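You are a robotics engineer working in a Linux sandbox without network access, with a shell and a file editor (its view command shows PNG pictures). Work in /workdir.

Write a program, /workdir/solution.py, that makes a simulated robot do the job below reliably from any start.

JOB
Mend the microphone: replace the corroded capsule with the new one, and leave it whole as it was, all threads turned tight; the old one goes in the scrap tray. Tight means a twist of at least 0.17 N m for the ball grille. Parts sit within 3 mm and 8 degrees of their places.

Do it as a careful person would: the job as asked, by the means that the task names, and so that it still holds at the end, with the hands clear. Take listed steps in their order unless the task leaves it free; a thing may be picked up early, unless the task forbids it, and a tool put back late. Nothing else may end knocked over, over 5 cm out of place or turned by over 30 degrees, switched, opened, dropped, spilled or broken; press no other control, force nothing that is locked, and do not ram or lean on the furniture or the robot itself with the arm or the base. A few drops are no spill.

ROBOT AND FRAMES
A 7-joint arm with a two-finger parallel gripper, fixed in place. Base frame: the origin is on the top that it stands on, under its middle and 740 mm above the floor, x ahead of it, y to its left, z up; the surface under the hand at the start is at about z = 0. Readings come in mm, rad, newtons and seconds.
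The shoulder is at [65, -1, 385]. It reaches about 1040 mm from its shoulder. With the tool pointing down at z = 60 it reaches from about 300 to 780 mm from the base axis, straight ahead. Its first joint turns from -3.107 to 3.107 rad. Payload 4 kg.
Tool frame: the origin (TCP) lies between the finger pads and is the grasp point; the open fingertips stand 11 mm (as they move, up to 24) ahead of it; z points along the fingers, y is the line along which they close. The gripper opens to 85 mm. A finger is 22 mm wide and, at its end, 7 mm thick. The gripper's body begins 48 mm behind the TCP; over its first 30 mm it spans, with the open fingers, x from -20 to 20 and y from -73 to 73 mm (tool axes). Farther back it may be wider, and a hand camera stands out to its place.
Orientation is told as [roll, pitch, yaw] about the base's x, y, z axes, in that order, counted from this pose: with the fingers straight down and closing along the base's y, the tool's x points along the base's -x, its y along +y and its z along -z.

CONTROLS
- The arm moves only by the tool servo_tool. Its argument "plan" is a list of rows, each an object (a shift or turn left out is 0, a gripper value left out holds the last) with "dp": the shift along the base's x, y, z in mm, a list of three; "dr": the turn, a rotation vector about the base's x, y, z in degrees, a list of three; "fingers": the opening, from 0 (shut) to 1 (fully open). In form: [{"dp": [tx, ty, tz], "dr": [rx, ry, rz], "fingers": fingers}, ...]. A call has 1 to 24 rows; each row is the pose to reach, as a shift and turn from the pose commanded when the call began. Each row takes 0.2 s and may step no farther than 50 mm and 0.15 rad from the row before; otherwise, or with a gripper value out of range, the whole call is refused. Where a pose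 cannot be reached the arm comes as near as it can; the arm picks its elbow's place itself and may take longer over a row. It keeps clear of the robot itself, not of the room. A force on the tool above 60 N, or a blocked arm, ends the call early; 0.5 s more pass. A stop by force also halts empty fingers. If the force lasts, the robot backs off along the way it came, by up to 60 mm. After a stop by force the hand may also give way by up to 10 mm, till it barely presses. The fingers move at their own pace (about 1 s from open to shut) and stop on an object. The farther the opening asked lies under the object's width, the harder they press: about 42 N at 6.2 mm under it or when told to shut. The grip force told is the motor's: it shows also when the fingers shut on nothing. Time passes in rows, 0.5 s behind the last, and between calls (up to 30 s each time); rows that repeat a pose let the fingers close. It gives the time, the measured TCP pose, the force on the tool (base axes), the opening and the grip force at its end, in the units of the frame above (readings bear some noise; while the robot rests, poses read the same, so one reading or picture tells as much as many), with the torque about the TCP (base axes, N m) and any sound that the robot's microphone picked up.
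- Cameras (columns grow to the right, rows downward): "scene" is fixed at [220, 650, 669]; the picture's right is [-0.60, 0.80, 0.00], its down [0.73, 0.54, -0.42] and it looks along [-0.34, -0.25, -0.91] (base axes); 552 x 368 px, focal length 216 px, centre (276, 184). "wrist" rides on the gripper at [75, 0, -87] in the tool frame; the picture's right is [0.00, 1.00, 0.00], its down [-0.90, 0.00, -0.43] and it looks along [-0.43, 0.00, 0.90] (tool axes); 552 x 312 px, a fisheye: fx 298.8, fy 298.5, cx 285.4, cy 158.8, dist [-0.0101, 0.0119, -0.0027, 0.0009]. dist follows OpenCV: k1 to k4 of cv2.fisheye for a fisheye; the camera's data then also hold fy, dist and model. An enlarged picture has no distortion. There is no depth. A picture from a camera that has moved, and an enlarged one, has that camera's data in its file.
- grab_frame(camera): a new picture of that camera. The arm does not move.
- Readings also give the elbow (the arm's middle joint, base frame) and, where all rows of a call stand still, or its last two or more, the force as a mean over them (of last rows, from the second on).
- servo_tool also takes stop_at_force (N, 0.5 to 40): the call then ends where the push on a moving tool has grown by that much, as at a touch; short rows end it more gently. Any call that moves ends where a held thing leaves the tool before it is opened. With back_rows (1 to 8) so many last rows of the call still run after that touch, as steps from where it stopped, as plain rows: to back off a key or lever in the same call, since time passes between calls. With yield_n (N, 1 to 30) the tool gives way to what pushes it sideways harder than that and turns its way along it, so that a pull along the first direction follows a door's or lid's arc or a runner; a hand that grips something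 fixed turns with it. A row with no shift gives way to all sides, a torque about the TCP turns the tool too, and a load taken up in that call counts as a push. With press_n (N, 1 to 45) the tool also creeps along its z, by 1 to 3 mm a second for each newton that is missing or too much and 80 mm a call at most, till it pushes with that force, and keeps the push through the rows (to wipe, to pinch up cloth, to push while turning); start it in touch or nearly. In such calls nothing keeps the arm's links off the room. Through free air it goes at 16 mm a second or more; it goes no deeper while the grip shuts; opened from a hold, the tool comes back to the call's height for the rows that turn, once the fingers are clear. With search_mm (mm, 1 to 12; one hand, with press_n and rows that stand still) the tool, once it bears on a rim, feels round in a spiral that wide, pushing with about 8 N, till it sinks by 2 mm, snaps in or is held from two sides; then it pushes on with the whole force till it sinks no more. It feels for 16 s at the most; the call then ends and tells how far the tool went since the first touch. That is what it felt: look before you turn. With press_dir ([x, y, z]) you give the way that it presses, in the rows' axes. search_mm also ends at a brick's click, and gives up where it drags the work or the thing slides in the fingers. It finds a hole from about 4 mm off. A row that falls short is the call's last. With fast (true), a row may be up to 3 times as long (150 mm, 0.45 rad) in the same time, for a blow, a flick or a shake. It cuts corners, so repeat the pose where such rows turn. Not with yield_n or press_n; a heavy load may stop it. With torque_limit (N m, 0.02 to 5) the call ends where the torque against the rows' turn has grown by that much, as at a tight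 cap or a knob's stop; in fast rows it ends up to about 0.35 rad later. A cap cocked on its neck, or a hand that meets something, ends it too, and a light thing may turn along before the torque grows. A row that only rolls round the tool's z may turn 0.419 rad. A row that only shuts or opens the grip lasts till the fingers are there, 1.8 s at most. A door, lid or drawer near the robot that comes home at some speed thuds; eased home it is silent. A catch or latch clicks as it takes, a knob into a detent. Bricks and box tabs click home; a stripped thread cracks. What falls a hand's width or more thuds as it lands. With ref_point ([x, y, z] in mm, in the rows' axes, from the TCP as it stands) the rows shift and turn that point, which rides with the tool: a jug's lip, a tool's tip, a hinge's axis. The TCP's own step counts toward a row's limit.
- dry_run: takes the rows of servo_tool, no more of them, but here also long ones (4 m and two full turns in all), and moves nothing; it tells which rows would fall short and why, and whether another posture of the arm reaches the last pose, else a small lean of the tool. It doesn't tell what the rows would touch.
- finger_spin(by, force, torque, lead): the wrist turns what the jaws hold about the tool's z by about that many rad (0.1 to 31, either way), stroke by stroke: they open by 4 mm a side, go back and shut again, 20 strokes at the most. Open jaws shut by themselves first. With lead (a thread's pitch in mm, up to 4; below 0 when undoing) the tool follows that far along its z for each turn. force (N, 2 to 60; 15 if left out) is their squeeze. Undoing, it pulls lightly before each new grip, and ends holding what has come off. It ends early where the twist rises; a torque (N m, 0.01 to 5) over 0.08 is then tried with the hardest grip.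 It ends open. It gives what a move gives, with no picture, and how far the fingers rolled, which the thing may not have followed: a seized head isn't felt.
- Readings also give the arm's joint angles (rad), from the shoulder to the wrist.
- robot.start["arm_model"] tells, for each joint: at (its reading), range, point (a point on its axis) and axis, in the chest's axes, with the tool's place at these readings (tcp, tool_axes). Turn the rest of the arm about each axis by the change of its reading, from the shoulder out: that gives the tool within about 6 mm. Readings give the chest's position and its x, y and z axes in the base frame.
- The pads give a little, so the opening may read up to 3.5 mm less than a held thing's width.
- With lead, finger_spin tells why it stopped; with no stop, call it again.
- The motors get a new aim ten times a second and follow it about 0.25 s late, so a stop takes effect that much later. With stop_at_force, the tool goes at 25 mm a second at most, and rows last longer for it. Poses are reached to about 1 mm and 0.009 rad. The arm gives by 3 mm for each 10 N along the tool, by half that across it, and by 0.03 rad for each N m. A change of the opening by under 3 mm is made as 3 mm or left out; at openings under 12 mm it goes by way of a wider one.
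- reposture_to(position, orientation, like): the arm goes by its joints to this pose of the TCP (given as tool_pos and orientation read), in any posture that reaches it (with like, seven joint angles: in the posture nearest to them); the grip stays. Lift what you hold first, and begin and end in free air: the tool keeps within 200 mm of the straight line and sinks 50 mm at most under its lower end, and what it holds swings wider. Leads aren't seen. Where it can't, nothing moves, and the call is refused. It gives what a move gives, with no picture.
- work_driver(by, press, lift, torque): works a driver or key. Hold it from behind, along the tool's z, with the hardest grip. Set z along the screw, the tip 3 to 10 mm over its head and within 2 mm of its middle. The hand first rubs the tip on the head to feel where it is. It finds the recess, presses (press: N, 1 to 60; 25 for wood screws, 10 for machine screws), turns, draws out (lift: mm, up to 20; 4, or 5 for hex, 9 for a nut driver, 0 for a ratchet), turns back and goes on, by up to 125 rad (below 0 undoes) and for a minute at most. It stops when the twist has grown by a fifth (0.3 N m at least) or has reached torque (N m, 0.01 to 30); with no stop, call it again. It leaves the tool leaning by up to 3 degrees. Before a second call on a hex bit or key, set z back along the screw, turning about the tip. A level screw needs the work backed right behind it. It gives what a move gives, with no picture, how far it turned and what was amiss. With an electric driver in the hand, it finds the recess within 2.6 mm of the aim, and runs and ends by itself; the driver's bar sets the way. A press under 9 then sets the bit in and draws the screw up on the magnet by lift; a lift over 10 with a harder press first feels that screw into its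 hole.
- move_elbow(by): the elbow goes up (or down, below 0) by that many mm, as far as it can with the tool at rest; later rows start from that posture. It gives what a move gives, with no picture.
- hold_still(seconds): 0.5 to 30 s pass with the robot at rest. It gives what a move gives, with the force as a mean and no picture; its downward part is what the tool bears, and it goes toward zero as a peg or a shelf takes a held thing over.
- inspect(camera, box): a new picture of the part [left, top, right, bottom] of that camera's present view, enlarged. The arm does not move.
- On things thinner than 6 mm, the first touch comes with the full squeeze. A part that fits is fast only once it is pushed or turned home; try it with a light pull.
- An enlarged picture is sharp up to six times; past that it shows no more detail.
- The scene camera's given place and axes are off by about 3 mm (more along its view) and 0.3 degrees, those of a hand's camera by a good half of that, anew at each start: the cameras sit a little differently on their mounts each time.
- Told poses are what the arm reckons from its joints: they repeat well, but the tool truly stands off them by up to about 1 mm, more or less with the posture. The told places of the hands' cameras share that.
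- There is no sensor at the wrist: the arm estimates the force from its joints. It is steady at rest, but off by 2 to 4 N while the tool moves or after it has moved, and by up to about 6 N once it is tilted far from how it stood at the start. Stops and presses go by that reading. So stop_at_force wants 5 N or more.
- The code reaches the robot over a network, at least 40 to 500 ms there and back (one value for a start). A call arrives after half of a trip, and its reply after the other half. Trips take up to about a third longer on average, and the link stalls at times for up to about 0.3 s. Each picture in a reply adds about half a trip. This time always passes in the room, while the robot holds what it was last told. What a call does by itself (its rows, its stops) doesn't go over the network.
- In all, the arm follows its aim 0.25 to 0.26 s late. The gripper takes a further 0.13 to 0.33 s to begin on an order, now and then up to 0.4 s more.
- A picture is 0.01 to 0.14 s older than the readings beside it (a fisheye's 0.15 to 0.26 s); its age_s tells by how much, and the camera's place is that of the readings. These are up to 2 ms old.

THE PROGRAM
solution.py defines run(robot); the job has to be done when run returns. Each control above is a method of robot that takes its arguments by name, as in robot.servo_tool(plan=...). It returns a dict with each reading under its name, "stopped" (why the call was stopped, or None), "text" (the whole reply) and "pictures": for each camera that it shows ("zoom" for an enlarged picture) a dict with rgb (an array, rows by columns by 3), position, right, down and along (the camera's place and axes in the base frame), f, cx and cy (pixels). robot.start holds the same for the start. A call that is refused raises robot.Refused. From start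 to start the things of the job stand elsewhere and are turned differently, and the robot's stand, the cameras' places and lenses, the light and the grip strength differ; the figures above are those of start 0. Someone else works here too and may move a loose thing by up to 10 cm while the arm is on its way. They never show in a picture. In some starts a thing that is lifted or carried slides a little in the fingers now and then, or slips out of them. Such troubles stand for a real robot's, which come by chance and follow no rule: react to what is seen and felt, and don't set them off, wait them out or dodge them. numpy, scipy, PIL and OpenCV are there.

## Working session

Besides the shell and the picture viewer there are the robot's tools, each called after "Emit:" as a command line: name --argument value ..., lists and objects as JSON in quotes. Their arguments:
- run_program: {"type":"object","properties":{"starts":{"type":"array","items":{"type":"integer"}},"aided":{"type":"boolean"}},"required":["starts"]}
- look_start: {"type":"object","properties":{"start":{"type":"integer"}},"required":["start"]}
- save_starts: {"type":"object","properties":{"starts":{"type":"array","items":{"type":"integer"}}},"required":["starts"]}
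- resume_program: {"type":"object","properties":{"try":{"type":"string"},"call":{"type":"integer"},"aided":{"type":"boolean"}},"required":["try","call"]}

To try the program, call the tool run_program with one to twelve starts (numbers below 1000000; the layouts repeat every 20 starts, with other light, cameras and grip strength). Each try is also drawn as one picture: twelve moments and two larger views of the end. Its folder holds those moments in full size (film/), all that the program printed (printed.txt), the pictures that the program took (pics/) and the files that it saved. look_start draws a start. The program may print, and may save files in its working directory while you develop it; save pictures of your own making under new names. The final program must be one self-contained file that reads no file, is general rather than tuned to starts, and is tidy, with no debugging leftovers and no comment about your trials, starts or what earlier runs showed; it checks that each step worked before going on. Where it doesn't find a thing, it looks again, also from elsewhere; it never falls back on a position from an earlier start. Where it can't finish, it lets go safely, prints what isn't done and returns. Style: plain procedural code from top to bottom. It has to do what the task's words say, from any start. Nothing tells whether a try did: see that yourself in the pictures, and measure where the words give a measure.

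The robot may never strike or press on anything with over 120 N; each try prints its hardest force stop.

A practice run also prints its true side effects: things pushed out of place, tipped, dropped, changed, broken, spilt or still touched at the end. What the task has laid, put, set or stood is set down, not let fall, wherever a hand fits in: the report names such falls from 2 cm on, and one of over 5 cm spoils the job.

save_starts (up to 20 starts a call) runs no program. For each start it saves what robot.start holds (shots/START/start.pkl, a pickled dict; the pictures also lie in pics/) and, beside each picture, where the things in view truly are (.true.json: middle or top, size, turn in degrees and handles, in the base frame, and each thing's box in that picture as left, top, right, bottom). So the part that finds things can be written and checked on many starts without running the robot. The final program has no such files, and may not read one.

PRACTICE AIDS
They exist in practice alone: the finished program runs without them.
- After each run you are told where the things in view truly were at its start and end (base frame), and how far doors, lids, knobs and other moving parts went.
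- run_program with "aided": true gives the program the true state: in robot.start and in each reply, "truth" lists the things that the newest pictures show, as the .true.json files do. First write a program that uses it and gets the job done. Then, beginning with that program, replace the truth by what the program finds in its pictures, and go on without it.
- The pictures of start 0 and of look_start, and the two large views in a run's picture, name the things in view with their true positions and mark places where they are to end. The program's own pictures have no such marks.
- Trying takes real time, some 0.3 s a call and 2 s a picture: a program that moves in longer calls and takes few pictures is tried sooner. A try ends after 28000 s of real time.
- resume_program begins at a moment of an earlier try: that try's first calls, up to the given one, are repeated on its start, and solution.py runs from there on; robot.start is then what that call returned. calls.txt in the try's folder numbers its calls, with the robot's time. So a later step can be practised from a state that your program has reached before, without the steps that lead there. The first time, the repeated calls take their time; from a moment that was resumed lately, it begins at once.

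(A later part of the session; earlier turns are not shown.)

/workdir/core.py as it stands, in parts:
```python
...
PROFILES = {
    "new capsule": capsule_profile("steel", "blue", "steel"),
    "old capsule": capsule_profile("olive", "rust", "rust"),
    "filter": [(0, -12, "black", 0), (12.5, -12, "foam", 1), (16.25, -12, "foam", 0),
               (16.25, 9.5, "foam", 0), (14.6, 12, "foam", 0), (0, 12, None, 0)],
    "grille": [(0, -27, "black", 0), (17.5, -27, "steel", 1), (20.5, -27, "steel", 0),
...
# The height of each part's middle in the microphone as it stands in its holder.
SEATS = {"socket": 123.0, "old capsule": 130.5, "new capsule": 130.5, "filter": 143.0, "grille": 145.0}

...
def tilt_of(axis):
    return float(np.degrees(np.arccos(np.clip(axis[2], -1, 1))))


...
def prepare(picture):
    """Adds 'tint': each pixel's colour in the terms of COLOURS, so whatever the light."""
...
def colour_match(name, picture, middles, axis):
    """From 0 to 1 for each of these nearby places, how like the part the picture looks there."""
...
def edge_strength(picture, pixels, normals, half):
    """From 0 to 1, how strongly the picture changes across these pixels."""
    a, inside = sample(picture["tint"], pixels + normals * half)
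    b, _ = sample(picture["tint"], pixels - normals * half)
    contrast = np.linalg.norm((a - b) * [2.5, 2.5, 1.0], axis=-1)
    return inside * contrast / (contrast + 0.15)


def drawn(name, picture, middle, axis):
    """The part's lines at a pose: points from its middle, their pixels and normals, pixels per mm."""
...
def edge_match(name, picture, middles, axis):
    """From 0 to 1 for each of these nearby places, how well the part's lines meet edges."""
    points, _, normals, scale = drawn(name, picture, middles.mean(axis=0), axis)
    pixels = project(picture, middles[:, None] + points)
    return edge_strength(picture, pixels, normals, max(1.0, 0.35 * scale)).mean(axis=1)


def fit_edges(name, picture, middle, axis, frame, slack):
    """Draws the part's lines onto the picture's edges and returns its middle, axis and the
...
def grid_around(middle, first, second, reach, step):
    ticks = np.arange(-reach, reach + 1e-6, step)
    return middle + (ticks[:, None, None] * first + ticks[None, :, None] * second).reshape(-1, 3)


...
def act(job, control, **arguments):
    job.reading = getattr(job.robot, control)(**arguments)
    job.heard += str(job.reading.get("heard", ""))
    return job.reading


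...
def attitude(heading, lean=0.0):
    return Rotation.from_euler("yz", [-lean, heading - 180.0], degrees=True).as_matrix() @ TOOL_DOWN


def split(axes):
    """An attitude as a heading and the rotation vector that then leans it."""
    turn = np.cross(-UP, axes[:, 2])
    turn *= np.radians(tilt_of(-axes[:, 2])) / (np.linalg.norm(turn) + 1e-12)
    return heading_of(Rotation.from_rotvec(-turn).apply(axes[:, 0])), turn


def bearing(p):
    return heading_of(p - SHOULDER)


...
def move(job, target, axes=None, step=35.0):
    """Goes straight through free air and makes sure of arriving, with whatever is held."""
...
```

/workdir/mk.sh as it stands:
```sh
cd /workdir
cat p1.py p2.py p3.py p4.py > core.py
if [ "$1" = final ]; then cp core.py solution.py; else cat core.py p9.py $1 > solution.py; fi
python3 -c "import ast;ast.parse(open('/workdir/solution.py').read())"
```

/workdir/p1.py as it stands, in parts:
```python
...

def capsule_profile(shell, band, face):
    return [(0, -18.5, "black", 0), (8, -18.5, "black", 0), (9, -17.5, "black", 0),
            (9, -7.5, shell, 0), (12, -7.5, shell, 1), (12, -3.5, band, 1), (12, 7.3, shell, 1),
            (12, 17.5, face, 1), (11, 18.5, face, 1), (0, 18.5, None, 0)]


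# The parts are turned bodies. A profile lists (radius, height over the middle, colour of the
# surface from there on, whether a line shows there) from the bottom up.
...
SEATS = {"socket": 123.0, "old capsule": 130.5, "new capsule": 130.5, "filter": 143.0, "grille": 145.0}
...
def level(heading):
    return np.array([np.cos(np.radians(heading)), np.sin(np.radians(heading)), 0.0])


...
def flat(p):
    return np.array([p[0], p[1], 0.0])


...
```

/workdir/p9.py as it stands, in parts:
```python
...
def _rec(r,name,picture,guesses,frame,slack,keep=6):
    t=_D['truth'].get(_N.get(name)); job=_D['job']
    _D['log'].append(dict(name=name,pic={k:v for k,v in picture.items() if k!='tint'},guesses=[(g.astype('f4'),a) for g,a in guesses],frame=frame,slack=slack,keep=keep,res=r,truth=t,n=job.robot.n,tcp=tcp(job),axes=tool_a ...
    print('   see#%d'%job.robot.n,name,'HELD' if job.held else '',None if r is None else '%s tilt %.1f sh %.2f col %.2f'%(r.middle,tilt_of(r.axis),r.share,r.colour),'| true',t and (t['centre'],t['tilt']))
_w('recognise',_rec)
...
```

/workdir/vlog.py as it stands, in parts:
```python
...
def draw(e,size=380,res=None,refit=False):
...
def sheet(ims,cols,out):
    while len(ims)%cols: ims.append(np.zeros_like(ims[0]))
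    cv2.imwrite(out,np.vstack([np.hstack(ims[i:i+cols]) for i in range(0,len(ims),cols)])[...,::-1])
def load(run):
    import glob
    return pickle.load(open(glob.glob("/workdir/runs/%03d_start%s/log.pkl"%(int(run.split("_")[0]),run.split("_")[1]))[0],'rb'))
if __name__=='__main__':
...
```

View /tmp/v.png

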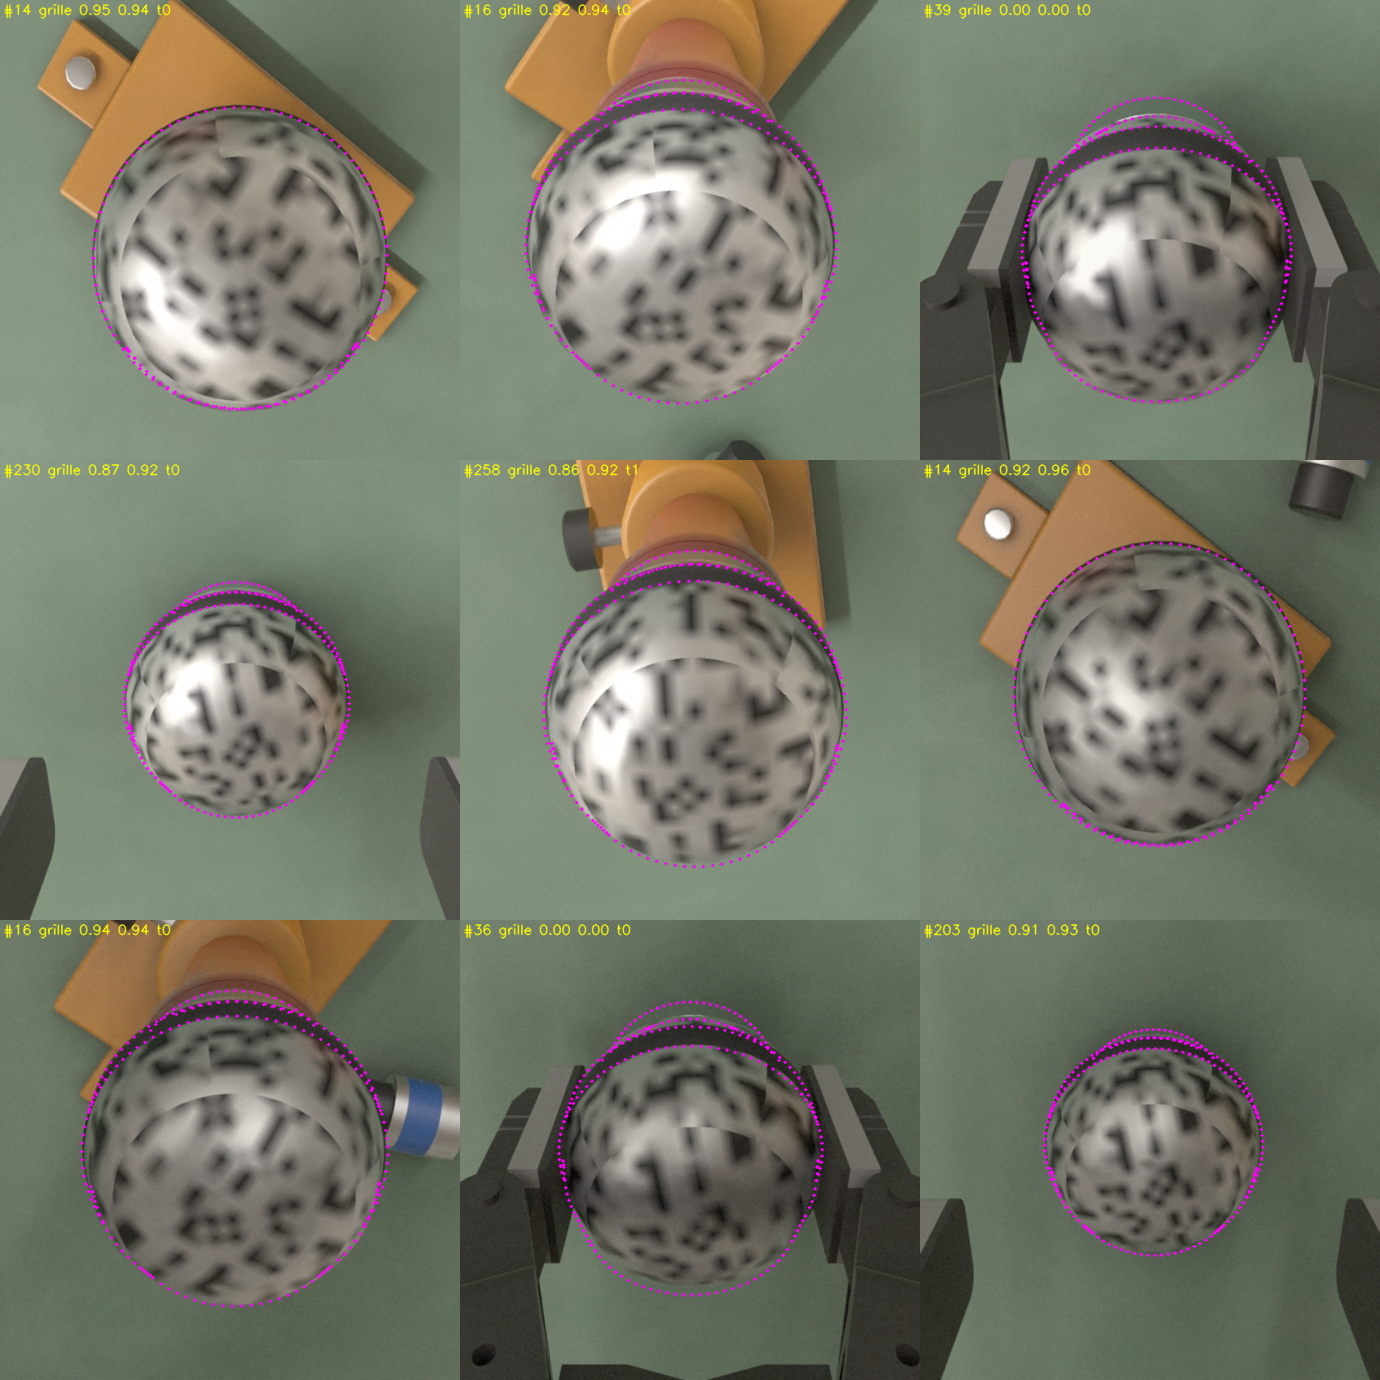

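```bash
cd /workdir && cat > /tmp/prof.py <<'E'
import sys; sys.path.insert(0,'/workdir')
from vlog import *
np.set_printoptions(precision=2,suppress=True,linewidth=200)
E=[]
for run in '17_0 17_1 17_2 22_3 22_4 22_5 22_6 22_7 22_8'.split():
    for e in load(run):
        if e['name']=='new capsule' and e['res'] is not None and e['truth'] is not None and np.linalg.norm(e['res'].middle-e['truth']['centre'])<5:
            e['p']=m.prepare(dict(e['pic'])); e['run']=run; E.append(e)
print(len(E))
def prof(x):
    sr,sc,sh,b0,b1,c,fr,R=x
    return [(0,-18.5,'black',0),(sr-sc,-18.5,'black',1),(sr,-18.5+sc,'black',0),(sr,sh,'steel',0),(R,sh,'steel',1),(R,b0,'blue',1),(R,b1,'steel',1),(R,c,'steel',1),(fr,18.5,'steel',1),(0,18.5,None,0)]
E=E[::2]
def score(x,fit):
    m.PROFILES['new capsule']=prof(x); s=[]
    for e in E:
        if fit:
            r=e.get('fit') or (e['res'].middle,e['res'].axis)
            mid,ax,sh=m.fit_edges('new capsule',e['p'],r[0],r[1],np.eye(3),np.array((2,2,2,1,1,1.)))
            e['fit']=(mid,ax); e['sh']=sh
        pts,px,n,sc=m.drawn('new capsule',e['p'],*e['fit'])
        s.append(m.edge_strength(e['p'],px,n,max(0.8,0.15*sc)).mean())
    return np.mean(s)
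x=np.array([9,1,-6.5,-2.5,8.5,17.3,10.8,12.])
for it in range(3):
    print(x,score(x,True),np.mean([e['sh'] for e in E]))
    for i in range(len(x)):
        ds=np.arange(-0.6,0.61,0.15); sc=[score(x+d*np.eye(len(x))[i],False) for d in ds]
        x[i]+=ds[int(np.argmax(sc))]
print(x,score(x,True),np.mean([e['sh'] for e in E]))
E
time python3 /tmp/prof.py
```

```text
136
[ 9.   1.  -6.5 -2.5  8.5 17.3 10.8 12. ] 0.6408991393995815 0.8718280249543503
[ 8.85  0.85 -6.65 -2.5   8.35 17.3  10.95 11.85] 0.6764255460001236 0.9053113196440886
[ 8.85  1.   -6.65 -2.5   8.35 17.3  10.95 11.85] 0.682136227021695 0.9087052973361033
[ 8.85  1.   -6.65 -2.5   8.35 17.3  10.95 11.85] 0.6824051928397763 0.908425656307022
real	0m44.168s
user	0m43.315s
sys	0m0.960s
```

```bash
cd /workdir && python3 - <<'E'
s=open('p1.py').read()
old=s[s.index('def capsule_profile'):s.index('# The parts are turned bodies')]
new='''def capsule_profile(shell, band, face):
    return [(0, -18.5, "black", 0), (7.9, -18.5, "black", 1), (8.9, -17.5, "black", 0),
            (8.9, -6.6, shell, 0), (11.9, -6.6, shell, 1), (11.9, -2.5, band, 1), (11.9, 8.4, shell, 1),
            (11.9, 17.3, face, 1), (10.9, 18.5, face, 1), (0, 18.5, None, 0)]


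'''
open('p1.py','w').write(s.replace(old,new))
E
sh mk.sh p8.py; cat > /tmp/seat.py <<'E'
import sys; sys.path.insert(0,'/workdir')
from vlog import *
np.set_printoptions(precision=2,suppress=True,linewidth=200)
for run in '17_0 17_2 22_3 22_4 22_5 22_6 22_7 22_8'.split():
    L=load(run); mic=[e for e in L if e['name']=='map'][0]['mic']
    b=m.bearing(mic); R=np.array([m.level(b),m.level(b+90),m.UP])
    out=[]
    for e in L:
        if e['name']=='map' or e.get('kind') or e['n']<20 or e['res'] is None: continue
        if np.linalg.norm(m.flat(e['res'].middle)-mic)>6: continue
        p=m.prepare(dict(e['pic'])); n=e['name']
        mid,ax,sh=m.fit_edges(n,p,m.flat(e['res'].middle)+m.UP*m.SEATS[n],m.UP,np.eye(3),np.array((3,3,.05,.05,.05,.05)))
        mid2,ax,sh2=m.fit_edges(n,p,mid,m.UP,np.eye(3),np.array((5,5,5,.05,.05,.05)))
        out.append('%s#%d %s sh%.2f free z %.1f (%s)'%(n[:3],e['n'],(R@(mid-mic))[:2],sh,mid2[2],e['truth'] and e['truth']['centre'][2]))
    print(run); print('  '+'\n  '.join(out))
E
python3 /tmp/seat.py
```

```text
17_0
  gri#22 [-0.19  0.05] sh0.95 free z 144.9 (145.0)
  fil#43 [0.76 0.65] sh1.00 free z 142.4 (143.0)
  old#65 [0.29 0.13] sh0.97 free z 131.4 (131.0)
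  soc#147 [0.93 0.52] sh0.93 free z 125.4 (None)
  new#177 [0.58 0.21] sh0.91 free z 131.0 (131.0)
  new#192 [0.24 0.25] sh0.94 free z 131.9 (131.0)
  fil#206 [0.23 0.49] sh1.00 free z 142.2 (143.0)
  fil#221 [-0.24  0.28] sh1.00 free z 142.3 (143.0)
  gri#239 [-0.23  0.1 ] sh0.92 free z 145.3 (145.0)
17_2
  gri#23 [-0.42 -0.19] sh0.98 free z 144.9 (145.0)
  fil#48 [0.42 0.46] sh1.00 free z 141.6 (143.0)
  old#67 [ 0.52 -0.3 ] sh0.97 free z 131.3 (131.0)
  soc#149 [ 0.15 -0.14] sh0.99 free z 123.8 (None)
  new#172 [ 0.46 -0.12] sh0.97 free z 131.1 (131.0)
  new#185 [ 0.13 -0.03] sh0.96 free z 131.1 (131.0)
  new#198 [ 0.08 -0.29] sh0.95 free z 131.4 (131.0)
  fil#212 [3.62 0.14] sh0.59 free z 141.9 (143.0)
  fil#219 [3.52 0.22] sh0.60 free z 141.6 (143.0)
  fil#226 [ 1.02 -0.14] sh1.00 free z 142.2 (143.0)
  fil#240 [ 0.99 -0.02] sh1.00 free z 142.1 (143.0)
  gri#258 [-0.01 -0.29] sh0.99 free z 144.7 (145.0)
22_3
  gri#22 [ 0.51 -0.24] sh0.97 free z 144.8 (145.0)
  fil#43 [ 0.67 -0.03] sh1.00 free z 141.7 (143.0)
  old#65 [ 0.56 -0.16] sh0.95 free z 131.1 (131.0)
  soc#142 [ 0.68 -0.5 ] sh1.00 free z 123.8 (None)
  new#169 [ 0.69 -0.01] sh0.91 free z 130.7 (131.0)
  new#182 [ 0.33 -0.33] sh0.92 free z 131.5 (131.0)
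  fil#196 [ 0.46 -0.73] sh0.78 free z 141.3 (143.0)
  fil#211 [ 0.06 -0.78] sh1.00 free z 141.7 (143.0)
  gri#227 [ 0.11 -0.32] sh0.97 free z 144.6 (145.0)
22_4
  gri#23 [-0.1  -0.09] sh0.96 free z 144.3 (145.0)
  fil#47 [1.21 0.26] sh1.00 free z 141.6 (143.0)
  old#69 [0.63 0.07] sh0.93 free z 130.9 (131.0)
  soc#149 [ 0.7  -0.18] sh1.00 free z 123.2 (None)
  new#173 [0.51 0.23] sh0.96 free z 130.5 (131.0)
  new#186 [ 0.36 -0.06] sh0.92 free z 131.3 (131.0)
  new#199 [ 0.51 -0.16] sh0.91 free z 131.1 (131.0)
  new#212 [0.46 0.09] sh0.92 free z 131.2 (131.0)
  fil#226 [ 0.47 -0.61] sh1.00 free z 141.8 (143.0)
  fil#241 [ 0.29 -0.57] sh1.00 free z 142.0 (143.0)
  gri#258 [ 0.01 -0.12] sh0.93 free z 144.4 (145.0)
22_5
  gri#22 [-0.02 -0.43] sh0.98 free z 144.5 (145.0)
  fil#44 [ 0.92 -0.35] sh1.00 free z 141.7 (143.0)
  old#66 [0.96 0.11] sh0.97 free z 131.2 (131.0)
  soc#151 [ 0.89 -0.15] sh1.00 free z 123.5 (None)
  new#176 [ 0.91 -0.14] sh0.95 free z 130.7 (131.0)
  new#188 [ 0.46 -0.07] sh0.94 free z 131.0 (131.0)
  fil#199 [0.26 0.02] sh0.96 free z 141.4 (143.0)
  fil#214 [ 0.3  -0.02] sh0.99 free z 141.2 (143.0)
  gri#231 [ 0.25 -0.01] sh0.97 free z 144.2 (145.0)
22_6
  gri#22 [ 0.08 -0.27] sh0.98 free z 144.9 (145.0)
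  fil#43 [0.5  0.04] sh1.00 free z 141.7 (143.0)
  old#62 [ 0.54 -0.26] sh0.98 free z 130.6 (131.0)
  soc#151 [ 0.29 -0.06] sh0.99 free z 123.5 (None)
  new#177 [ 0.65 -0.06] sh0.93 free z 130.6 (131.0)
  new#189 [ 0.29 -0.11] sh0.96 free z 131.2 (131.0)
  fil#203 [ 0.26 -0.75] sh1.00 free z 141.8 (143.0)
  fil#217 [ 0.21 -0.66] sh1.00 free z 141.4 (143.0)
  gri#236 [-0.08  0.05] sh0.95 free z 144.8 (145.0)
22_7
  gri#23 [ 0.21 -0.42] sh0.94 free z 144.4 (145.0)
  fil#48 [ 0.83 -0.83] sh0.72 free z 141.1 (143.0)
  old#69 [ 0.76 -0.46] sh0.95 free z 130.5 (131.0)
  soc#132 [ 0.6  -0.53] sh0.99 free z 123.1 (None)
  new#160 [ 0.76 -0.41] sh0.95 free z 130.2 (131.0)
  new#190 [ 0.07 -0.09] sh0.87 free z 131.9 (131.0)
  fil#203 [ 1.02 -0.63] sh0.71 free z 141.1 (143.0)
  fil#210 [ 1.35 -0.5 ] sh0.71 free z 141.1 (143.0)
  fil#224 [ 1.26 -0.84] sh1.00 free z 141.7 (143.0)
  gri#242 [ 0.1 -0.4] sh0.90 free z 144.2 (145.0)
22_8
  gri#22 [-0.03 -0.29] sh0.97 free z 144.6 (145.0)
  fil#46 [0.76 0.16] sh1.00 free z 141.8 (143.0)
  old#65 [0.5  0.09] sh0.95 free z 130.9 (131.0)
  soc#159 [ 0.51 -0.08] sh1.00 free z 123.4 (None)
  new#181 [ 0.71 -0.01] sh0.92 free z 130.8 (131.0)
  new#193 [0.49 0.04] sh0.94 free z 131.2 (131.0)
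  fil#206 [ 1.01 -0.26] sh1.00 free z 141.9 (143.0)
  fil#221 [ 0.84 -0.15] sh1.00 free z 141.5 (143.0)
  gri#240 [-0.05 -0.08] sh0.99 free z 144.6 (145.0)
```

```bash
cd /workdir && cat > /tmp/prof2.py <<'E'
import sys; sys.path.insert(0,'/workdir')
from vlog import *
np.set_printoptions(precision=2,suppress=True,linewidth=200)
E=[]
for run in '17_0 17_1 17_2 22_3 22_4 22_5 22_6 22_7 22_8'.split():
    for e in load(run):
        if e['name']=='filter' and e['res'] is not None and e['truth'] is not None and np.linalg.norm(e['res'].middle-e['truth']['centre'])<5 and (not e.get('kind') or e['w']>31.8) and e['truth']['tilt']<2:
            e['p']=m.prepare(dict(e['pic'])); e['run']=run; E.append(e)
print(len(E))
def prof(x):
    R,h,r,R0=x
    return [(0,-12,'black',0),(12.5,-12,'foam',1),(R0,-12,'foam',0),(R,h,'foam',0),(r,12,'foam',0),(0,12,None,0)]
def score(x,fit):
    m.PROFILES['filter']=prof(x); s=[]
    for e in E:
        if fit:
            r=e.get('fit') or (e['res'].middle,e['res'].axis)
            mid,ax,sh=m.fit_edges('filter',e['p'],r[0],r[1],np.eye(3),np.array((2,2,.05,.05,.05,.05)))
            e['fit']=(mid,ax); e['sh']=sh
        pts,px,n,sc=m.drawn('filter',e['p'],*e['fit'])
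        s.append(m.edge_strength(e['p'],px,n,max(0.8,0.15*sc)).mean())
    return np.mean(s)
x=np.array([16.25,9.5,14.6,16.25])
for it in range(4):
    print(x,score(x,True),np.mean([e['sh'] for e in E]))
    for i in range(len(x)):
        ds=np.arange(-0.6,0.61,0.1); sc=[score(x+d*np.eye(len(x))[i],False) for d in ds]
        x[i]+=ds[int(np.argmax(sc))]
print(x,score(x,True),np.mean([e['sh'] for e in E]))
ims=[]
for e in E[::7][:6]:
    ims.append(draw(e,460,m.SimpleNamespace(middle=e['fit'][0],axis=e['fit'][1],share=e['sh'],colour=0),True))
sheet(ims,3,'/tmp/v.png')
E
time python3 /tmp/prof2.py
```

```text
57
[16.25  9.5  14.6  16.25] 0.6449701207927033 0.8562053157868929
[16.05  9.4  14.   16.15] 0.7098654252795111 0.9549633785257908
[16.05  9.4  13.9  16.15] 0.7104835889666675 0.9531937289189817
[16.05  9.3  13.9  16.15] 0.7107193252694176 0.9545371727589193
[16.05  9.3  13.8  16.15] 0.7109192714165286 0.9530883435437949
real	0m17.410s
user	0m17.176s
sys	0m0.424s
```

View /tmp/v.png

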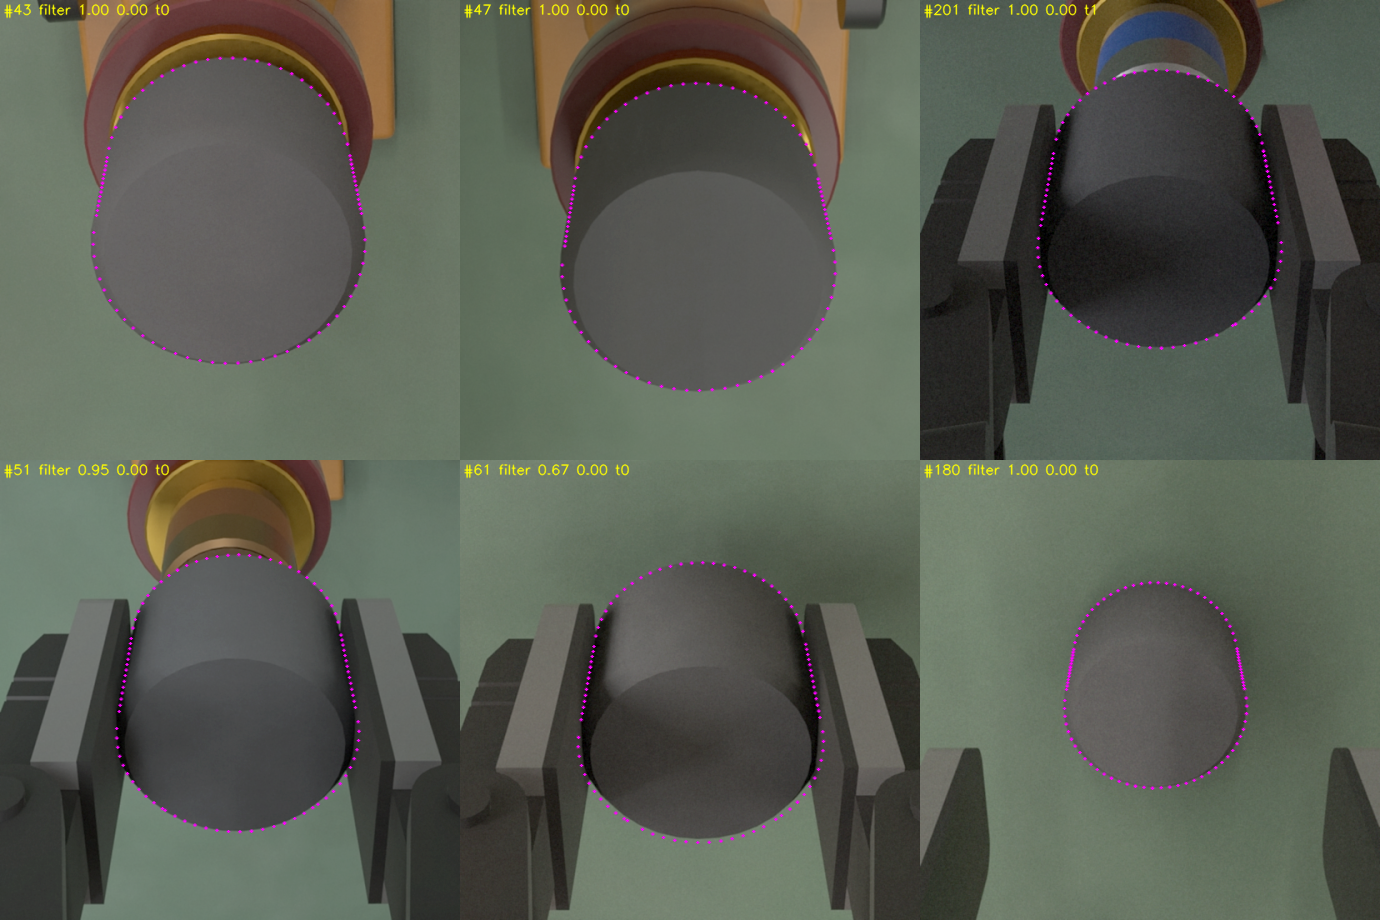

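```bash
cd /workdir && python3 - <<'E'
s=open('p1.py').read()
s=s.replace('''(12.5, -12, "foam", 1), (16.25, -12, "foam", 0),
               (16.25, 9.5, "foam", 0), (14.6, 12, "foam", 0), (0, 12, None, 0)]''','''(12.5, -12, "foam", 1), (16.1, -12, "foam", 0),
               (16.1, 9.2, "foam", 0), (14.3, 11.8, "foam", 0), (0, 11.8, None, 0)]''')
s=s.replace('"socket": 123.0, "old capsule": 130.5, "new capsule": 130.5','"socket": 124.0, "old capsule": 131.0, "new capsule": 131.0')
open('p1.py','w').write(s)
E
sh mk.sh p8.py; cat > /tmp/held.py <<'E'
import sys; sys.path.insert(0,'/workdir')
from vlog import *
from core import *
np.set_printoptions(precision=1,suppress=True,linewidth=200,floatmode='fixed')
def est(name,pic,middle,axis,axes):
    middles=grid_around(middle,0.5*axes[:,0],axes[:,2],10.0,0.8)
    off=(middles-middle)@axes
    score=edge_match(name,pic,middles,axis)+0.5*colour_match(name,pic,middles,axis)-0.012*abs(off[:,0])-0.002*abs(off[:,2])
    mid=middles[score.argmax()]
    mid,ax,sh=fit_edges(name,pic,mid,axis,axes,np.array((2,1,3,.05,.05,.05)))
    return mid,ax,sh,colour_match(name,pic,mid[None],ax)[0]
for run in sys.argv[1:]:
    L=load(run); print(run); last=None
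    for e in L:
        if e.get('kind')!='held': continue
        p=prepare(dict(e['pic'])); n=e['name']; axes=e['axes']
        if n=='filter': p['right']=p['right']*min(1,e['w']/32.2)
        if e['hid']!=last: last=e['hid']; m0=axes.T@(e['res'].middle-e['tcp']); a0=axes.T@e['res'].axis; print()
        mid,ax,sh,col=est(n,p,e['tcp']+axes@m0,axes@a0,axes)
        t=e['truth']
        print('  #%3d %-11s w%.1f'%(e['n'],n,e['w']),'a0',a0,'est-m0',axes.T@(mid-e['tcp'])-m0,'sh %.2f col %.2f'%(sh,col),'true-m0',t and axes.T@(np.array(t['centre'])-e['tcp'])-m0,'tilt %.0f'%tilt_of(axes@a0),t and t['tilt'])
E
time python3 /tmp/held.py 17_1 22_4 22_7
```

```text
17_1

  # 32 grille      w51.5 a0 [ 0.0 -0.0 -1.0] est-m0 [-0.2 -0.4  0.4] sh 0.88 col 0.72 true-m0 [ 0.4  0.9 -0.1] tilt 0 0
  # 39 grille      w51.1 a0 [ 0.0 -0.0 -1.0] est-m0 [ 0.3 -0.0 -0.2] sh 0.88 col 0.72 true-m0 [-1.4 -0.1 -0.8] tilt 0 0

  # 54 filter      w32.4 a0 [-0.0 -0.0 -1.0] est-m0 [ 0.2  0.1 -0.3] sh 1.00 col 0.69 true-m0 [-1.8 -0.1 -0.1] tilt 0 1
  # 58 filter      w32.0 a0 [-0.0 -0.0 -1.0] est-m0 [-1.5  0.2 -1.8] sh 0.28 col 0.46 true-m0 [-85.6  -2.0 151.2] tilt 0 180

  # 77 old capsule w24.2 a0 [ 0.0 -0.0 -1.0] est-m0 [-1.4  0.1  1.6] sh 0.81 col 0.54 true-m0 [-3.1 -0.1  0.3] tilt 0 6
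  # 82 old capsule w24.2 a0 [ 0.0 -0.0 -1.0] est-m0 [-1.0  0.2  1.3] sh 0.82 col 0.43 true-m0 [-2.2 -0.2 -0.3] tilt 0 6

  # 98 new capsule w23.8 a0 [ 1.0 -0.0 -0.0] est-m0 [-0.7 -0.6 -0.1] sh 0.88 col 0.64 true-m0 [-2.3  0.4  0.0] tilt 90 90
  #104 new capsule w0.0 a0 [ 1.0 -0.0 -0.0] est-m0 [-1.0 -0.1  0.1] sh 0.36 col 0.54 true-m0 [24.9 16.7 39.4] tilt 90 90

  #126 new capsule w23.8 a0 [-1.0 -0.0  0.0] est-m0 [ 1.6  0.3 -0.4] sh 0.92 col 0.58 true-m0 [ 1.5 -0.8 -0.0] tilt 90 90
  #132 new capsule w23.8 a0 [-1.0 -0.0  0.0] est-m0 [ 2.3 -0.4 -0.4] sh 0.90 col 0.62 true-m0 [ 0.8  0.9 -0.2] tilt 90 90

  #144 new capsule w24.2 a0 [-0.7  0.0 -0.7] est-m0 [ 1.0 -0.4  0.7] sh 0.86 col 0.66 true-m0 [-0.2  0.6 -0.2] tilt 90 90
  #148 new capsule w0.0 a0 [-0.7  0.0 -0.7] est-m0 [-0.2  0.3  1.0] sh 0.46 col 0.31 true-m0 [26.4 22.9 75.3] tilt 0 90

  #171 new capsule w23.8 a0 [-1.0  0.0  0.0] est-m0 [ 1.1  0.1 -0.5] sh 0.86 col 0.61 true-m0 [-0.7  0.6  0.0] tilt 90 90
  #177 new capsule w23.8 a0 [-1.0  0.0  0.0] est-m0 [ 1.1 -0.1 -0.3] sh 0.90 col 0.62 true-m0 [-1.1  0.5  0.1] tilt 90 90

  #189 new capsule w24.2 a0 [-0.7  0.0 -0.7] est-m0 [ 0.6 -0.3  0.7] sh 0.87 col 0.65 true-m0 [-0.0  0.2 -0.0] tilt 90 90
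  #195 new capsule w23.8 a0 [-0.7  0.0 -0.7] est-m0 [ 0.7 -0.6  0.2] sh 0.87 col 0.58 true-m0 [0.3 0.3 0.6] tilt 0 1

  #210 new capsule w24.2 a0 [ 0.0  0.0 -1.0] est-m0 [ 0.5  0.4 -0.6] sh 0.80 col 0.64 true-m0 [-1.8 -0.1 -0.5] tilt 0 0
  #213 new capsule w0.0 a0 [ 0.0  0.0 -1.0] est-m0 [ 0.8  0.1 -5.5] sh 0.42 col 0.51 true-m0 [-40.2 -17.1 182.0] tilt 0 90

  #235 new capsule w23.0 a0 [-1.0 -0.0 -0.0] est-m0 [ 1.5 -0.0 -0.4] sh 0.82 col 0.62 true-m0 [-0.3  0.5 -0.0] tilt 90 90
  #241 new capsule w23.0 a0 [-1.0 -0.0 -0.0] est-m0 [ 0.6  0.7 -0.1] sh 0.86 col 0.61 true-m0 [ 1.3 -1.0  0.6] tilt 90 90

  #256 new capsule w23.8 a0 [-0.7  0.0 -0.7] est-m0 [0.8 0.2 0.2] sh 0.86 col 0.69 true-m0 [ 1.3 -0.9  1.3] tilt 90 90
  #263 new capsule w23.8 a0 [-0.7  0.0 -0.7] est-m0 [ 1.7 -0.8  1.0] sh 0.86 col 0.59 true-m0 [0.9 0.6 1.0] tilt 0 0

  #276 new capsule w23.8 a0 [ 0.0 -0.0 -1.0] est-m0 [ 0.9  0.2 -0.5] sh 0.84 col 0.64 true-m0 [-1.6  0.1 -0.5] tilt 0 0
  #282 new capsule w23.8 a0 [ 0.0 -0.0 -1.0] est-m0 [0.9 0.3 0.9] sh 0.87 col 0.61 true-m0 [-0.6  0.0  1.2] tilt 0 0
  #284 new capsule w23.8 a0 [ 0.0 -0.0 -1.0] est-m0 [1.2 0.1 0.8] sh 0.89 col 0.56 true-m0 [-0.9  0.2  0.6] tilt 0 0
  #288 new capsule w23.8 a0 [ 0.0 -0.0 -1.0] est-m0 [0.8 0.3 0.1] sh 0.86 col 0.55 true-m0 [-1.7 -0.4  0.6] tilt 0 0

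  #323 filter      w30.8 a0 [-0.0  0.0  1.0] est-m0 [-0.1 -0.1  0.4] sh 0.98 col 0.71 true-m0 [-1.7  0.8 -0.0] tilt 180 180
  #327 filter      w30.8 a0 [-0.0  0.0  1.0] est-m0 [-0.6 -0.2  1.3] sh 0.94 col 0.71 true-m0 [-1.8  0.5  1.1] tilt 180 180
  #331 filter      w30.8 a0 [-0.0  0.0  1.0] est-m0 [-0.4  0.2 -0.0] sh 1.00 col 0.71 true-m0 [-1.9  0.1  0.3] tilt 179 180
22_4

  # 33 grille      w50.0 a0 [ 0.0  0.0 -1.0] est-m0 [-0.6 -0.2 -0.7] sh 0.90 col 0.68 true-m0 [ 0.2  0.2 -1.8] tilt 0 0
  # 39 grille      w50.0 a0 [ 0.0  0.0 -1.0] est-m0 [ 0.2  0.0 -0.8] sh 0.86 col 0.74 true-m0 [-0.1 -1.1 -1.9] tilt 0 0

  # 55 filter      w32.1 a0 [ 0.0  0.0 -1.0] est-m0 [-0.9  0.3  0.8] sh 0.98 col 0.71 true-m0 [-2.5  0.0 -0.2] tilt 0 1
  # 61 filter      w32.1 a0 [ 0.0  0.0 -1.0] est-m0 [-1.3 -0.6  1.6] sh 0.99 col 0.76 true-m0 [-3.3 -0.8  0.4] tilt 0 1

  # 86 old capsule w23.5 a0 [ 0.0 -0.0 -1.0] est-m0 [-0.3  0.4  1.3] sh 0.94 col 0.61 true-m0 [-1.7 -0.6  0.5] tilt 0 1
  # 91 old capsule w23.5 a0 [ 0.0 -0.0 -1.0] est-m0 [-1.3 -0.0  4.3] sh 0.89 col 0.48 true-m0 [-3.2 -0.6  3.2] tilt 15 14

  #105 new capsule w23.5 a0 [-1.0  0.0 -0.0] est-m0 [0.2 0.4 0.9] sh 0.89 col 0.61 true-m0 [-0.8 -0.8 -0.0] tilt 90 90
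  #111 new capsule w23.5 a0 [-1.0  0.0 -0.0] est-m0 [0.3 0.5 0.7] sh 0.84 col 0.68 true-m0 [ 0.5 -1.2 -0.6] tilt 90 90

  #123 new capsule w23.5 a0 [-0.7  0.0 -0.7] est-m0 [0.2 0.3 1.7] sh 0.97 col 0.64 true-m0 [ 0.7 -0.4  0.7] tilt 90 90
  #129 new capsule w23.5 a0 [-0.7  0.0 -0.7] est-m0 [ 0.2 -0.6  1.9] sh 0.86 col 0.59 true-m0 [-0.5 -0.1  0.6] tilt 0 1

  #144 new capsule w24.0 a0 [-0.0 -0.0 -1.0] est-m0 [-0.4 -0.3  0.6] sh 0.89 col 0.60 true-m0 [-1.4 -0.5 -0.5] tilt 0 0
  #150 new capsule w24.0 a0 [-0.0 -0.0 -1.0] est-m0 [-0.4  0.2  1.2] sh 0.94 col 0.62 true-m0 [-1.7 -0.6  0.6] tilt 0 1
  #152 new capsule w24.0 a0 [-0.0 -0.0 -1.0] est-m0 [-0.4  0.2  0.5] sh 0.91 col 0.63 true-m0 [-2.3 -0.4 -0.2] tilt 0 1
  #155 new capsule w24.0 a0 [-0.0 -0.0 -1.0] est-m0 [-0.2  0.1  0.9] sh 0.88 col 0.53 true-m0 [-1.3 -0.5 -0.3] tilt 0 0

  #181 filter      w28.9 a0 [ 0.0 -0.0 -1.0] est-m0 [-0.1 -0.2  0.9] sh 1.00 col 0.76 true-m0 [-2.2 -1.1  0.0] tilt 0 0
  #187 filter      w28.9 a0 [ 0.0 -0.0 -1.0] est-m0 [-0.2 -0.2  0.8] sh 1.00 col 0.71 true-m0 [-2.0 -0.8 -0.1] tilt 0 0
  #189 filter      w28.9 a0 [ 0.0 -0.0 -1.0] est-m0 [-0.1  0.3  0.8] sh 1.00 col 0.66 true-m0 [-1.4 -0.5  0.0] tilt 0 0
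  #195 filter      w30.8 a0 [ 0.0 -0.0 -1.0] est-m0 [ 0.7  0.5 -4.4] sh 0.78 col 0.64 true-m0 [-2.5  0.0 -4.2] tilt 0 3
  #200 filter      w32.1 a0 [ 0.0 -0.0 -1.0] est-m0 [-1.2  0.3 -3.2] sh 0.96 col 0.72 true-m0 [-2.9  0.2 -4.8] tilt 0 3
  #202 filter      w32.1 a0 [ 0.0 -0.0 -1.0] est-m0 [-1.2 -0.2 -3.0] sh 0.92 col 0.67 true-m0 [-2.8 -0.9 -4.0] tilt 0 3
  #208 filter      w31.6 a0 [ 0.0 -0.0 -1.0] est-m0 [ 0.4 -0.1 -5.0] sh 0.93 col 0.65 true-m0 [-2.3 -1.0 -4.2] tilt 0 3
  #213 filter      w31.6 a0 [ 0.0 -0.0 -1.0] est-m0 [ 0.0 -0.1 -4.7] sh 0.88 col 0.73 true-m0 [-2.5 -0.8 -4.5] tilt 1 2
  #215 filter      w31.6 a0 [ 0.0 -0.0 -1.0] est-m0 [ 0.0  0.2 -4.8] sh 0.88 col 0.68 true-m0 [-3.0 -0.1 -5.1] tilt 0 3
  #221 filter      w31.6 a0 [ 0.0 -0.0 -1.0] est-m0 [-0.1  0.3 -4.8] sh 1.00 col 0.71 true-m0 [-2.5 -0.8 -5.3] tilt 0 2

  #237 grille      w50.0 a0 [ 0.0  0.0 -1.0] est-m0 [-0.4  0.0  1.2] sh 0.81 col 0.74 true-m0 [-1.2 -0.0 -0.0] tilt 0 0
  #242 grille      w49.7 a0 [ 0.0  0.0 -1.0] est-m0 [ 0.1 -0.3 -5.1] sh 0.86 col 0.71 true-m0 [-1.2 -0.4 -5.6] tilt 0 0
  #244 grille      w49.7 a0 [ 0.0  0.0 -1.0] est-m0 [ 0.4  0.1 -4.7] sh 0.85 col 0.69 true-m0 [-0.5 -0.3 -5.5] tilt 0 0
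  #247 grille      w49.7 a0 [ 0.0  0.0 -1.0] est-m0 [ 1.0 -0.2 -4.9] sh 0.91 col 0.70 true-m0 [-1.1 -1.0 -5.3] tilt 0 3
22_7

  # 33 grille      w50.0 a0 [-0.0  0.0 -1.0] est-m0 [ 0.2 -0.7  0.0] sh 0.86 col 0.68 true-m0 [-0.2 -0.2 -1.1] tilt 0 0
  # 40 grille      w49.6 a0 [-0.0  0.0 -1.0] est-m0 [-0.5  0.6 -2.7] sh 0.78 col 0.74 true-m0 [ 0.6 -0.6 -4.1] tilt 0 0

  # 55 filter      w31.6 a0 [-0.0  0.0 -1.0] est-m0 [-0.7  0.7  1.3] sh 0.92 col 0.71 true-m0 [-0.3  0.0  0.2] tilt 0 0
  # 61 filter      w31.6 a0 [-0.0  0.0 -1.0] est-m0 [-0.7  0.6  0.8] sh 0.97 col 0.77 true-m0 [-0.4 -0.4 -0.1] tilt 0 0

  # 85 old capsule w23.5 a0 [-0.0 -0.0 -1.0] est-m0 [0.1 0.7 1.1] sh 0.90 col 0.68 true-m0 [ 0.2 -0.2  0.3] tilt 0 1
  # 90 old capsule w23.5 a0 [-0.0 -0.0 -1.0] est-m0 [0.3 0.5 0.7] sh 0.87 col 0.42 true-m0 [ 0.2 -1.2  0.0] tilt 0 1

  #106 new capsule w24.1 a0 [-0.7 -0.0 -0.7] est-m0 [0.5 0.3 0.4] sh 0.88 col 0.63 true-m0 [-1.2 -0.6 -1.2] tilt 90 90
  #112 new capsule w24.1 a0 [-0.7 -0.0 -0.7] est-m0 [-0.3 -0.1  0.7] sh 0.86 col 0.62 true-m0 [ 1.0  0.3 -1.2] tilt 0 1

  #127 new capsule w23.5 a0 [ 0.0 -0.0 -1.0] est-m0 [-0.1  0.7  1.2] sh 0.88 col 0.63 true-m0 [ 0.1 -0.7 -0.5] tilt 0 0
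  #133 new capsule w23.5 a0 [ 0.0 -0.0 -1.0] est-m0 [-0.4  1.1  4.1] sh 0.89 col 0.65 true-m0 [0.7 0.4 3.4] tilt 0 0
  #135 new capsule w23.5 a0 [ 0.0 -0.0 -1.0] est-m0 [0.3 0.4 3.7] sh 0.89 col 0.64 true-m0 [ 0.3 -0.3  2.3] tilt 0 0
  #139 new capsule w23.5 a0 [ 0.0 -0.0 -1.0] est-m0 [0.2 0.6 3.5] sh 0.86 col 0.54 true-m0 [ 0.3 -0.8  2.5] tilt 0 0

  #184 filter      w30.9 a0 [ 0.0  0.0 -1.0] est-m0 [ 0.0 -0.5  1.8] sh 1.00 col 0.75 true-m0 [1.4 0.8 0.0] tilt 0 0
  #187 filter      w30.9 a0 [ 0.0  0.0 -1.0] est-m0 [ 0.1 -0.1  2.0] sh 0.99 col 0.76 true-m0 [ 1.0  0.8 -0.2] tilt 0 0
  #191 filter      w30.9 a0 [ 0.0  0.0 -1.0] est-m0 [0.6 0.8 1.6] sh 1.00 col 0.71 true-m0 [ 1.1 -0.5  0.2] tilt 0 0
  #193 filter      w30.9 a0 [ 0.0  0.0 -1.0] est-m0 [1.0 0.6 1.9] sh 1.00 col 0.71 true-m0 [ 1.9 -0.4  0.2] tilt 0 0
  #198 filter      w32.0 a0 [ 0.0  0.0 -1.0] est-m0 [1.2 0.9 1.8] sh 1.00 col 0.76 true-m0 [ 0.8 -0.3  0.8] tilt 0 0

  #220 grille      w50.0 a0 [-0.0  0.0 -1.0] est-m0 [-0.3  0.5  1.0] sh 0.89 col 0.73 true-m0 [-0.8 -0.7 -0.0] tilt 0 0
  #225 grille      w50.0 a0 [-0.0  0.0 -1.0] est-m0 [-0.6  0.6  4.2] sh 0.84 col 0.73 true-m0 [-0.2 -0.2  3.5] tilt 0 1
  #227 grille      w50.0 a0 [-0.0  0.0 -1.0] est-m0 [-0.7  0.5  3.9] sh 0.82 col 0.71 true-m0 [-0.0 -0.5  2.6] tilt 0 1
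  #230 grille      w50.0 a0 [-0.0  0.0 -1.0] est-m0 [-0.5  0.8  4.6] sh 0.85 col 0.75 true-m0 [0.2 0.0 3.5] tilt 0 0
real	0m8.237s
user	0m8.270s
sys	0m0.246s
```

```bash
cd /workdir && cat > /tmp/h4.py <<'E'
import sys; sys.path.insert(0,'/workdir')
from vlog import *
np.set_printoptions(precision=2,suppress=True,linewidth=200,floatmode='fixed')
L=load('22_4')
for e in L:
    if e['name']!='map' and e['n']>20: print(e['n'],e['name'],e.get('kind'),e['axes'].T@(e['pic']['position']-e['tcp']))
print({k:(v if np.size(v)<10 else '..') for k,v in e['pic'].items()})
E
python3 /tmp/h4.py | tail -42; sed -n 100,112p runs/022_start4/calls.txt | cut -c1-250; ls runs/022_start4
```

```text
47 filter None [ 77.49  -1.12 -85.83]
55 filter held [ 77.48  -0.36 -85.73]
61 filter held [ 77.05  -0.95 -85.18]
69 old capsule None [ 77.93  -0.14 -85.60]
86 old capsule held [ 77.59  -0.25 -85.98]
91 old capsule held [ 77.75  -0.57 -85.90]
100 new capsule None [ 77.66  -0.32 -85.63]
105 new capsule held [ 77.45  -0.44 -85.65]
111 new capsule held [ 77.65  -0.12 -85.88]
119 new capsule None [ 77.32  -0.21 -85.68]
123 new capsule held [ 77.65  -0.16 -85.64]
129 new capsule held [ 77.57  -0.95 -86.23]
137 new capsule None [ 77.65  -0.83 -86.10]
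144 new capsule held [ 77.52  -0.81 -85.91]
149 socket None [ 77.93  -0.24 -85.63]
150 new capsule held [ 77.83  -0.22 -85.43]
152 new capsule held [ 77.59  -0.39 -86.03]
155 new capsule held [ 77.71  -0.45 -85.76]
173 new capsule None [ 77.56  -0.45 -86.08]
177 filter None [ 77.64  -0.78 -85.81]
181 filter held [ 77.64  -0.74 -85.53]
186 new capsule None [ 77.65  -0.95 -86.03]
187 filter held [ 77.65  -0.95 -85.83]
189 filter held [ 77.66  -0.39 -85.98]
195 filter held [ 77.97  -0.06 -85.28]
199 new capsule None [ 77.74  -0.22 -85.48]
200 filter held [ 77.72  -0.32 -85.58]
202 filter held [ 77.35  -1.23 -85.38]
208 filter held [ 77.80  -0.83 -85.83]
212 new capsule None [ 77.72  -0.63 -85.79]
213 filter held [ 77.71  -0.63 -85.89]
215 filter held [ 77.69  -0.45 -85.88]
221 filter held [ 77.92  -0.36 -85.78]
226 filter None [ 77.62  -0.55 -85.81]
230 grille None [ 77.64  -0.10 -85.93]
237 grille held [ 77.78  -0.35 -85.78]
241 filter None [ 77.37  -0.69 -85.78]
242 grille held [ 77.24  -0.87 -85.98]
244 grille held [ 77.73  -0.63 -85.53]
247 grille held [ 77.78  -0.77 -85.63]
258 grille None [ 77.40  -0.44 -85.80]
{'position': array([163.72, 647.51, 292.74]), 'right': array([ 0.99, -0.16,  0.01]), 'down': array([-0.14, -0.89,  0.43]), 'along': array([-0.06, -0.42, -0.90]), 'f': 1129.4, 'cx': 293.7, 'cy': 254.6, 'age_s': 0.18, 'rgb': '..'}
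100 267.4 s inspect
101 269.3 s servo_tool
102 270.4 s servo_tool
103 272.8 s servo_tool
104 274.6 s servo_tool
105 274.9 s inspect
106 276.7 s servo_tool
107 278.3 s servo_tool
108 280.3 s servo_tool
109 280.6 s grab_frame
110 282.4 s servo_tool
111 282.7 s inspect
112 284.1 s servo_tool
calls.txt
film
film.png
log.pkl
pics
printed.txt
solution.py
```

```bash
cd /workdir && cat > m.py <<'E'

def run(robot):
    np.set_printoptions(precision=3,suppress=True,linewidth=200)
    job = SimpleNamespace(robot=robot, reading=robot.start, heard="", held=None)
    print(robot.start.keys())
    for tgt,hd in (((60,560,300),90),((60,560,200),120),((100,560,200),60),((100,560,190),60)):
        move(job,np.array(tgt,float),attitude(hd))
        print('moved',job.reading['tool_pos'],job.reading['orientation'])
        for k in range(2):
            r=robot.inspect(camera='wrist',box=[200,100,300,200]); z=r['pictures']['zoom']
            print('  inspect',{k:v for k,v in r.items() if k not in('pictures','text')},z['position'],z['along'],z['right'],z['cx'],z['cy'],z['f'])
        r=robot.grab_frame(camera='wrist'); z=r['pictures']['wrist']
        print('  grab',{k:v for k,v in r.items() if k not in('pictures','text')},z['position'],z['along'],z['right'])
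        for k in range(2):
            r=act(job,'hold_still',seconds=0.5); print('  still',r['tool_pos'],r['orientation'],r['clock'])
E
cat core.py m.py > solution.py
```

```text
(no output)
```

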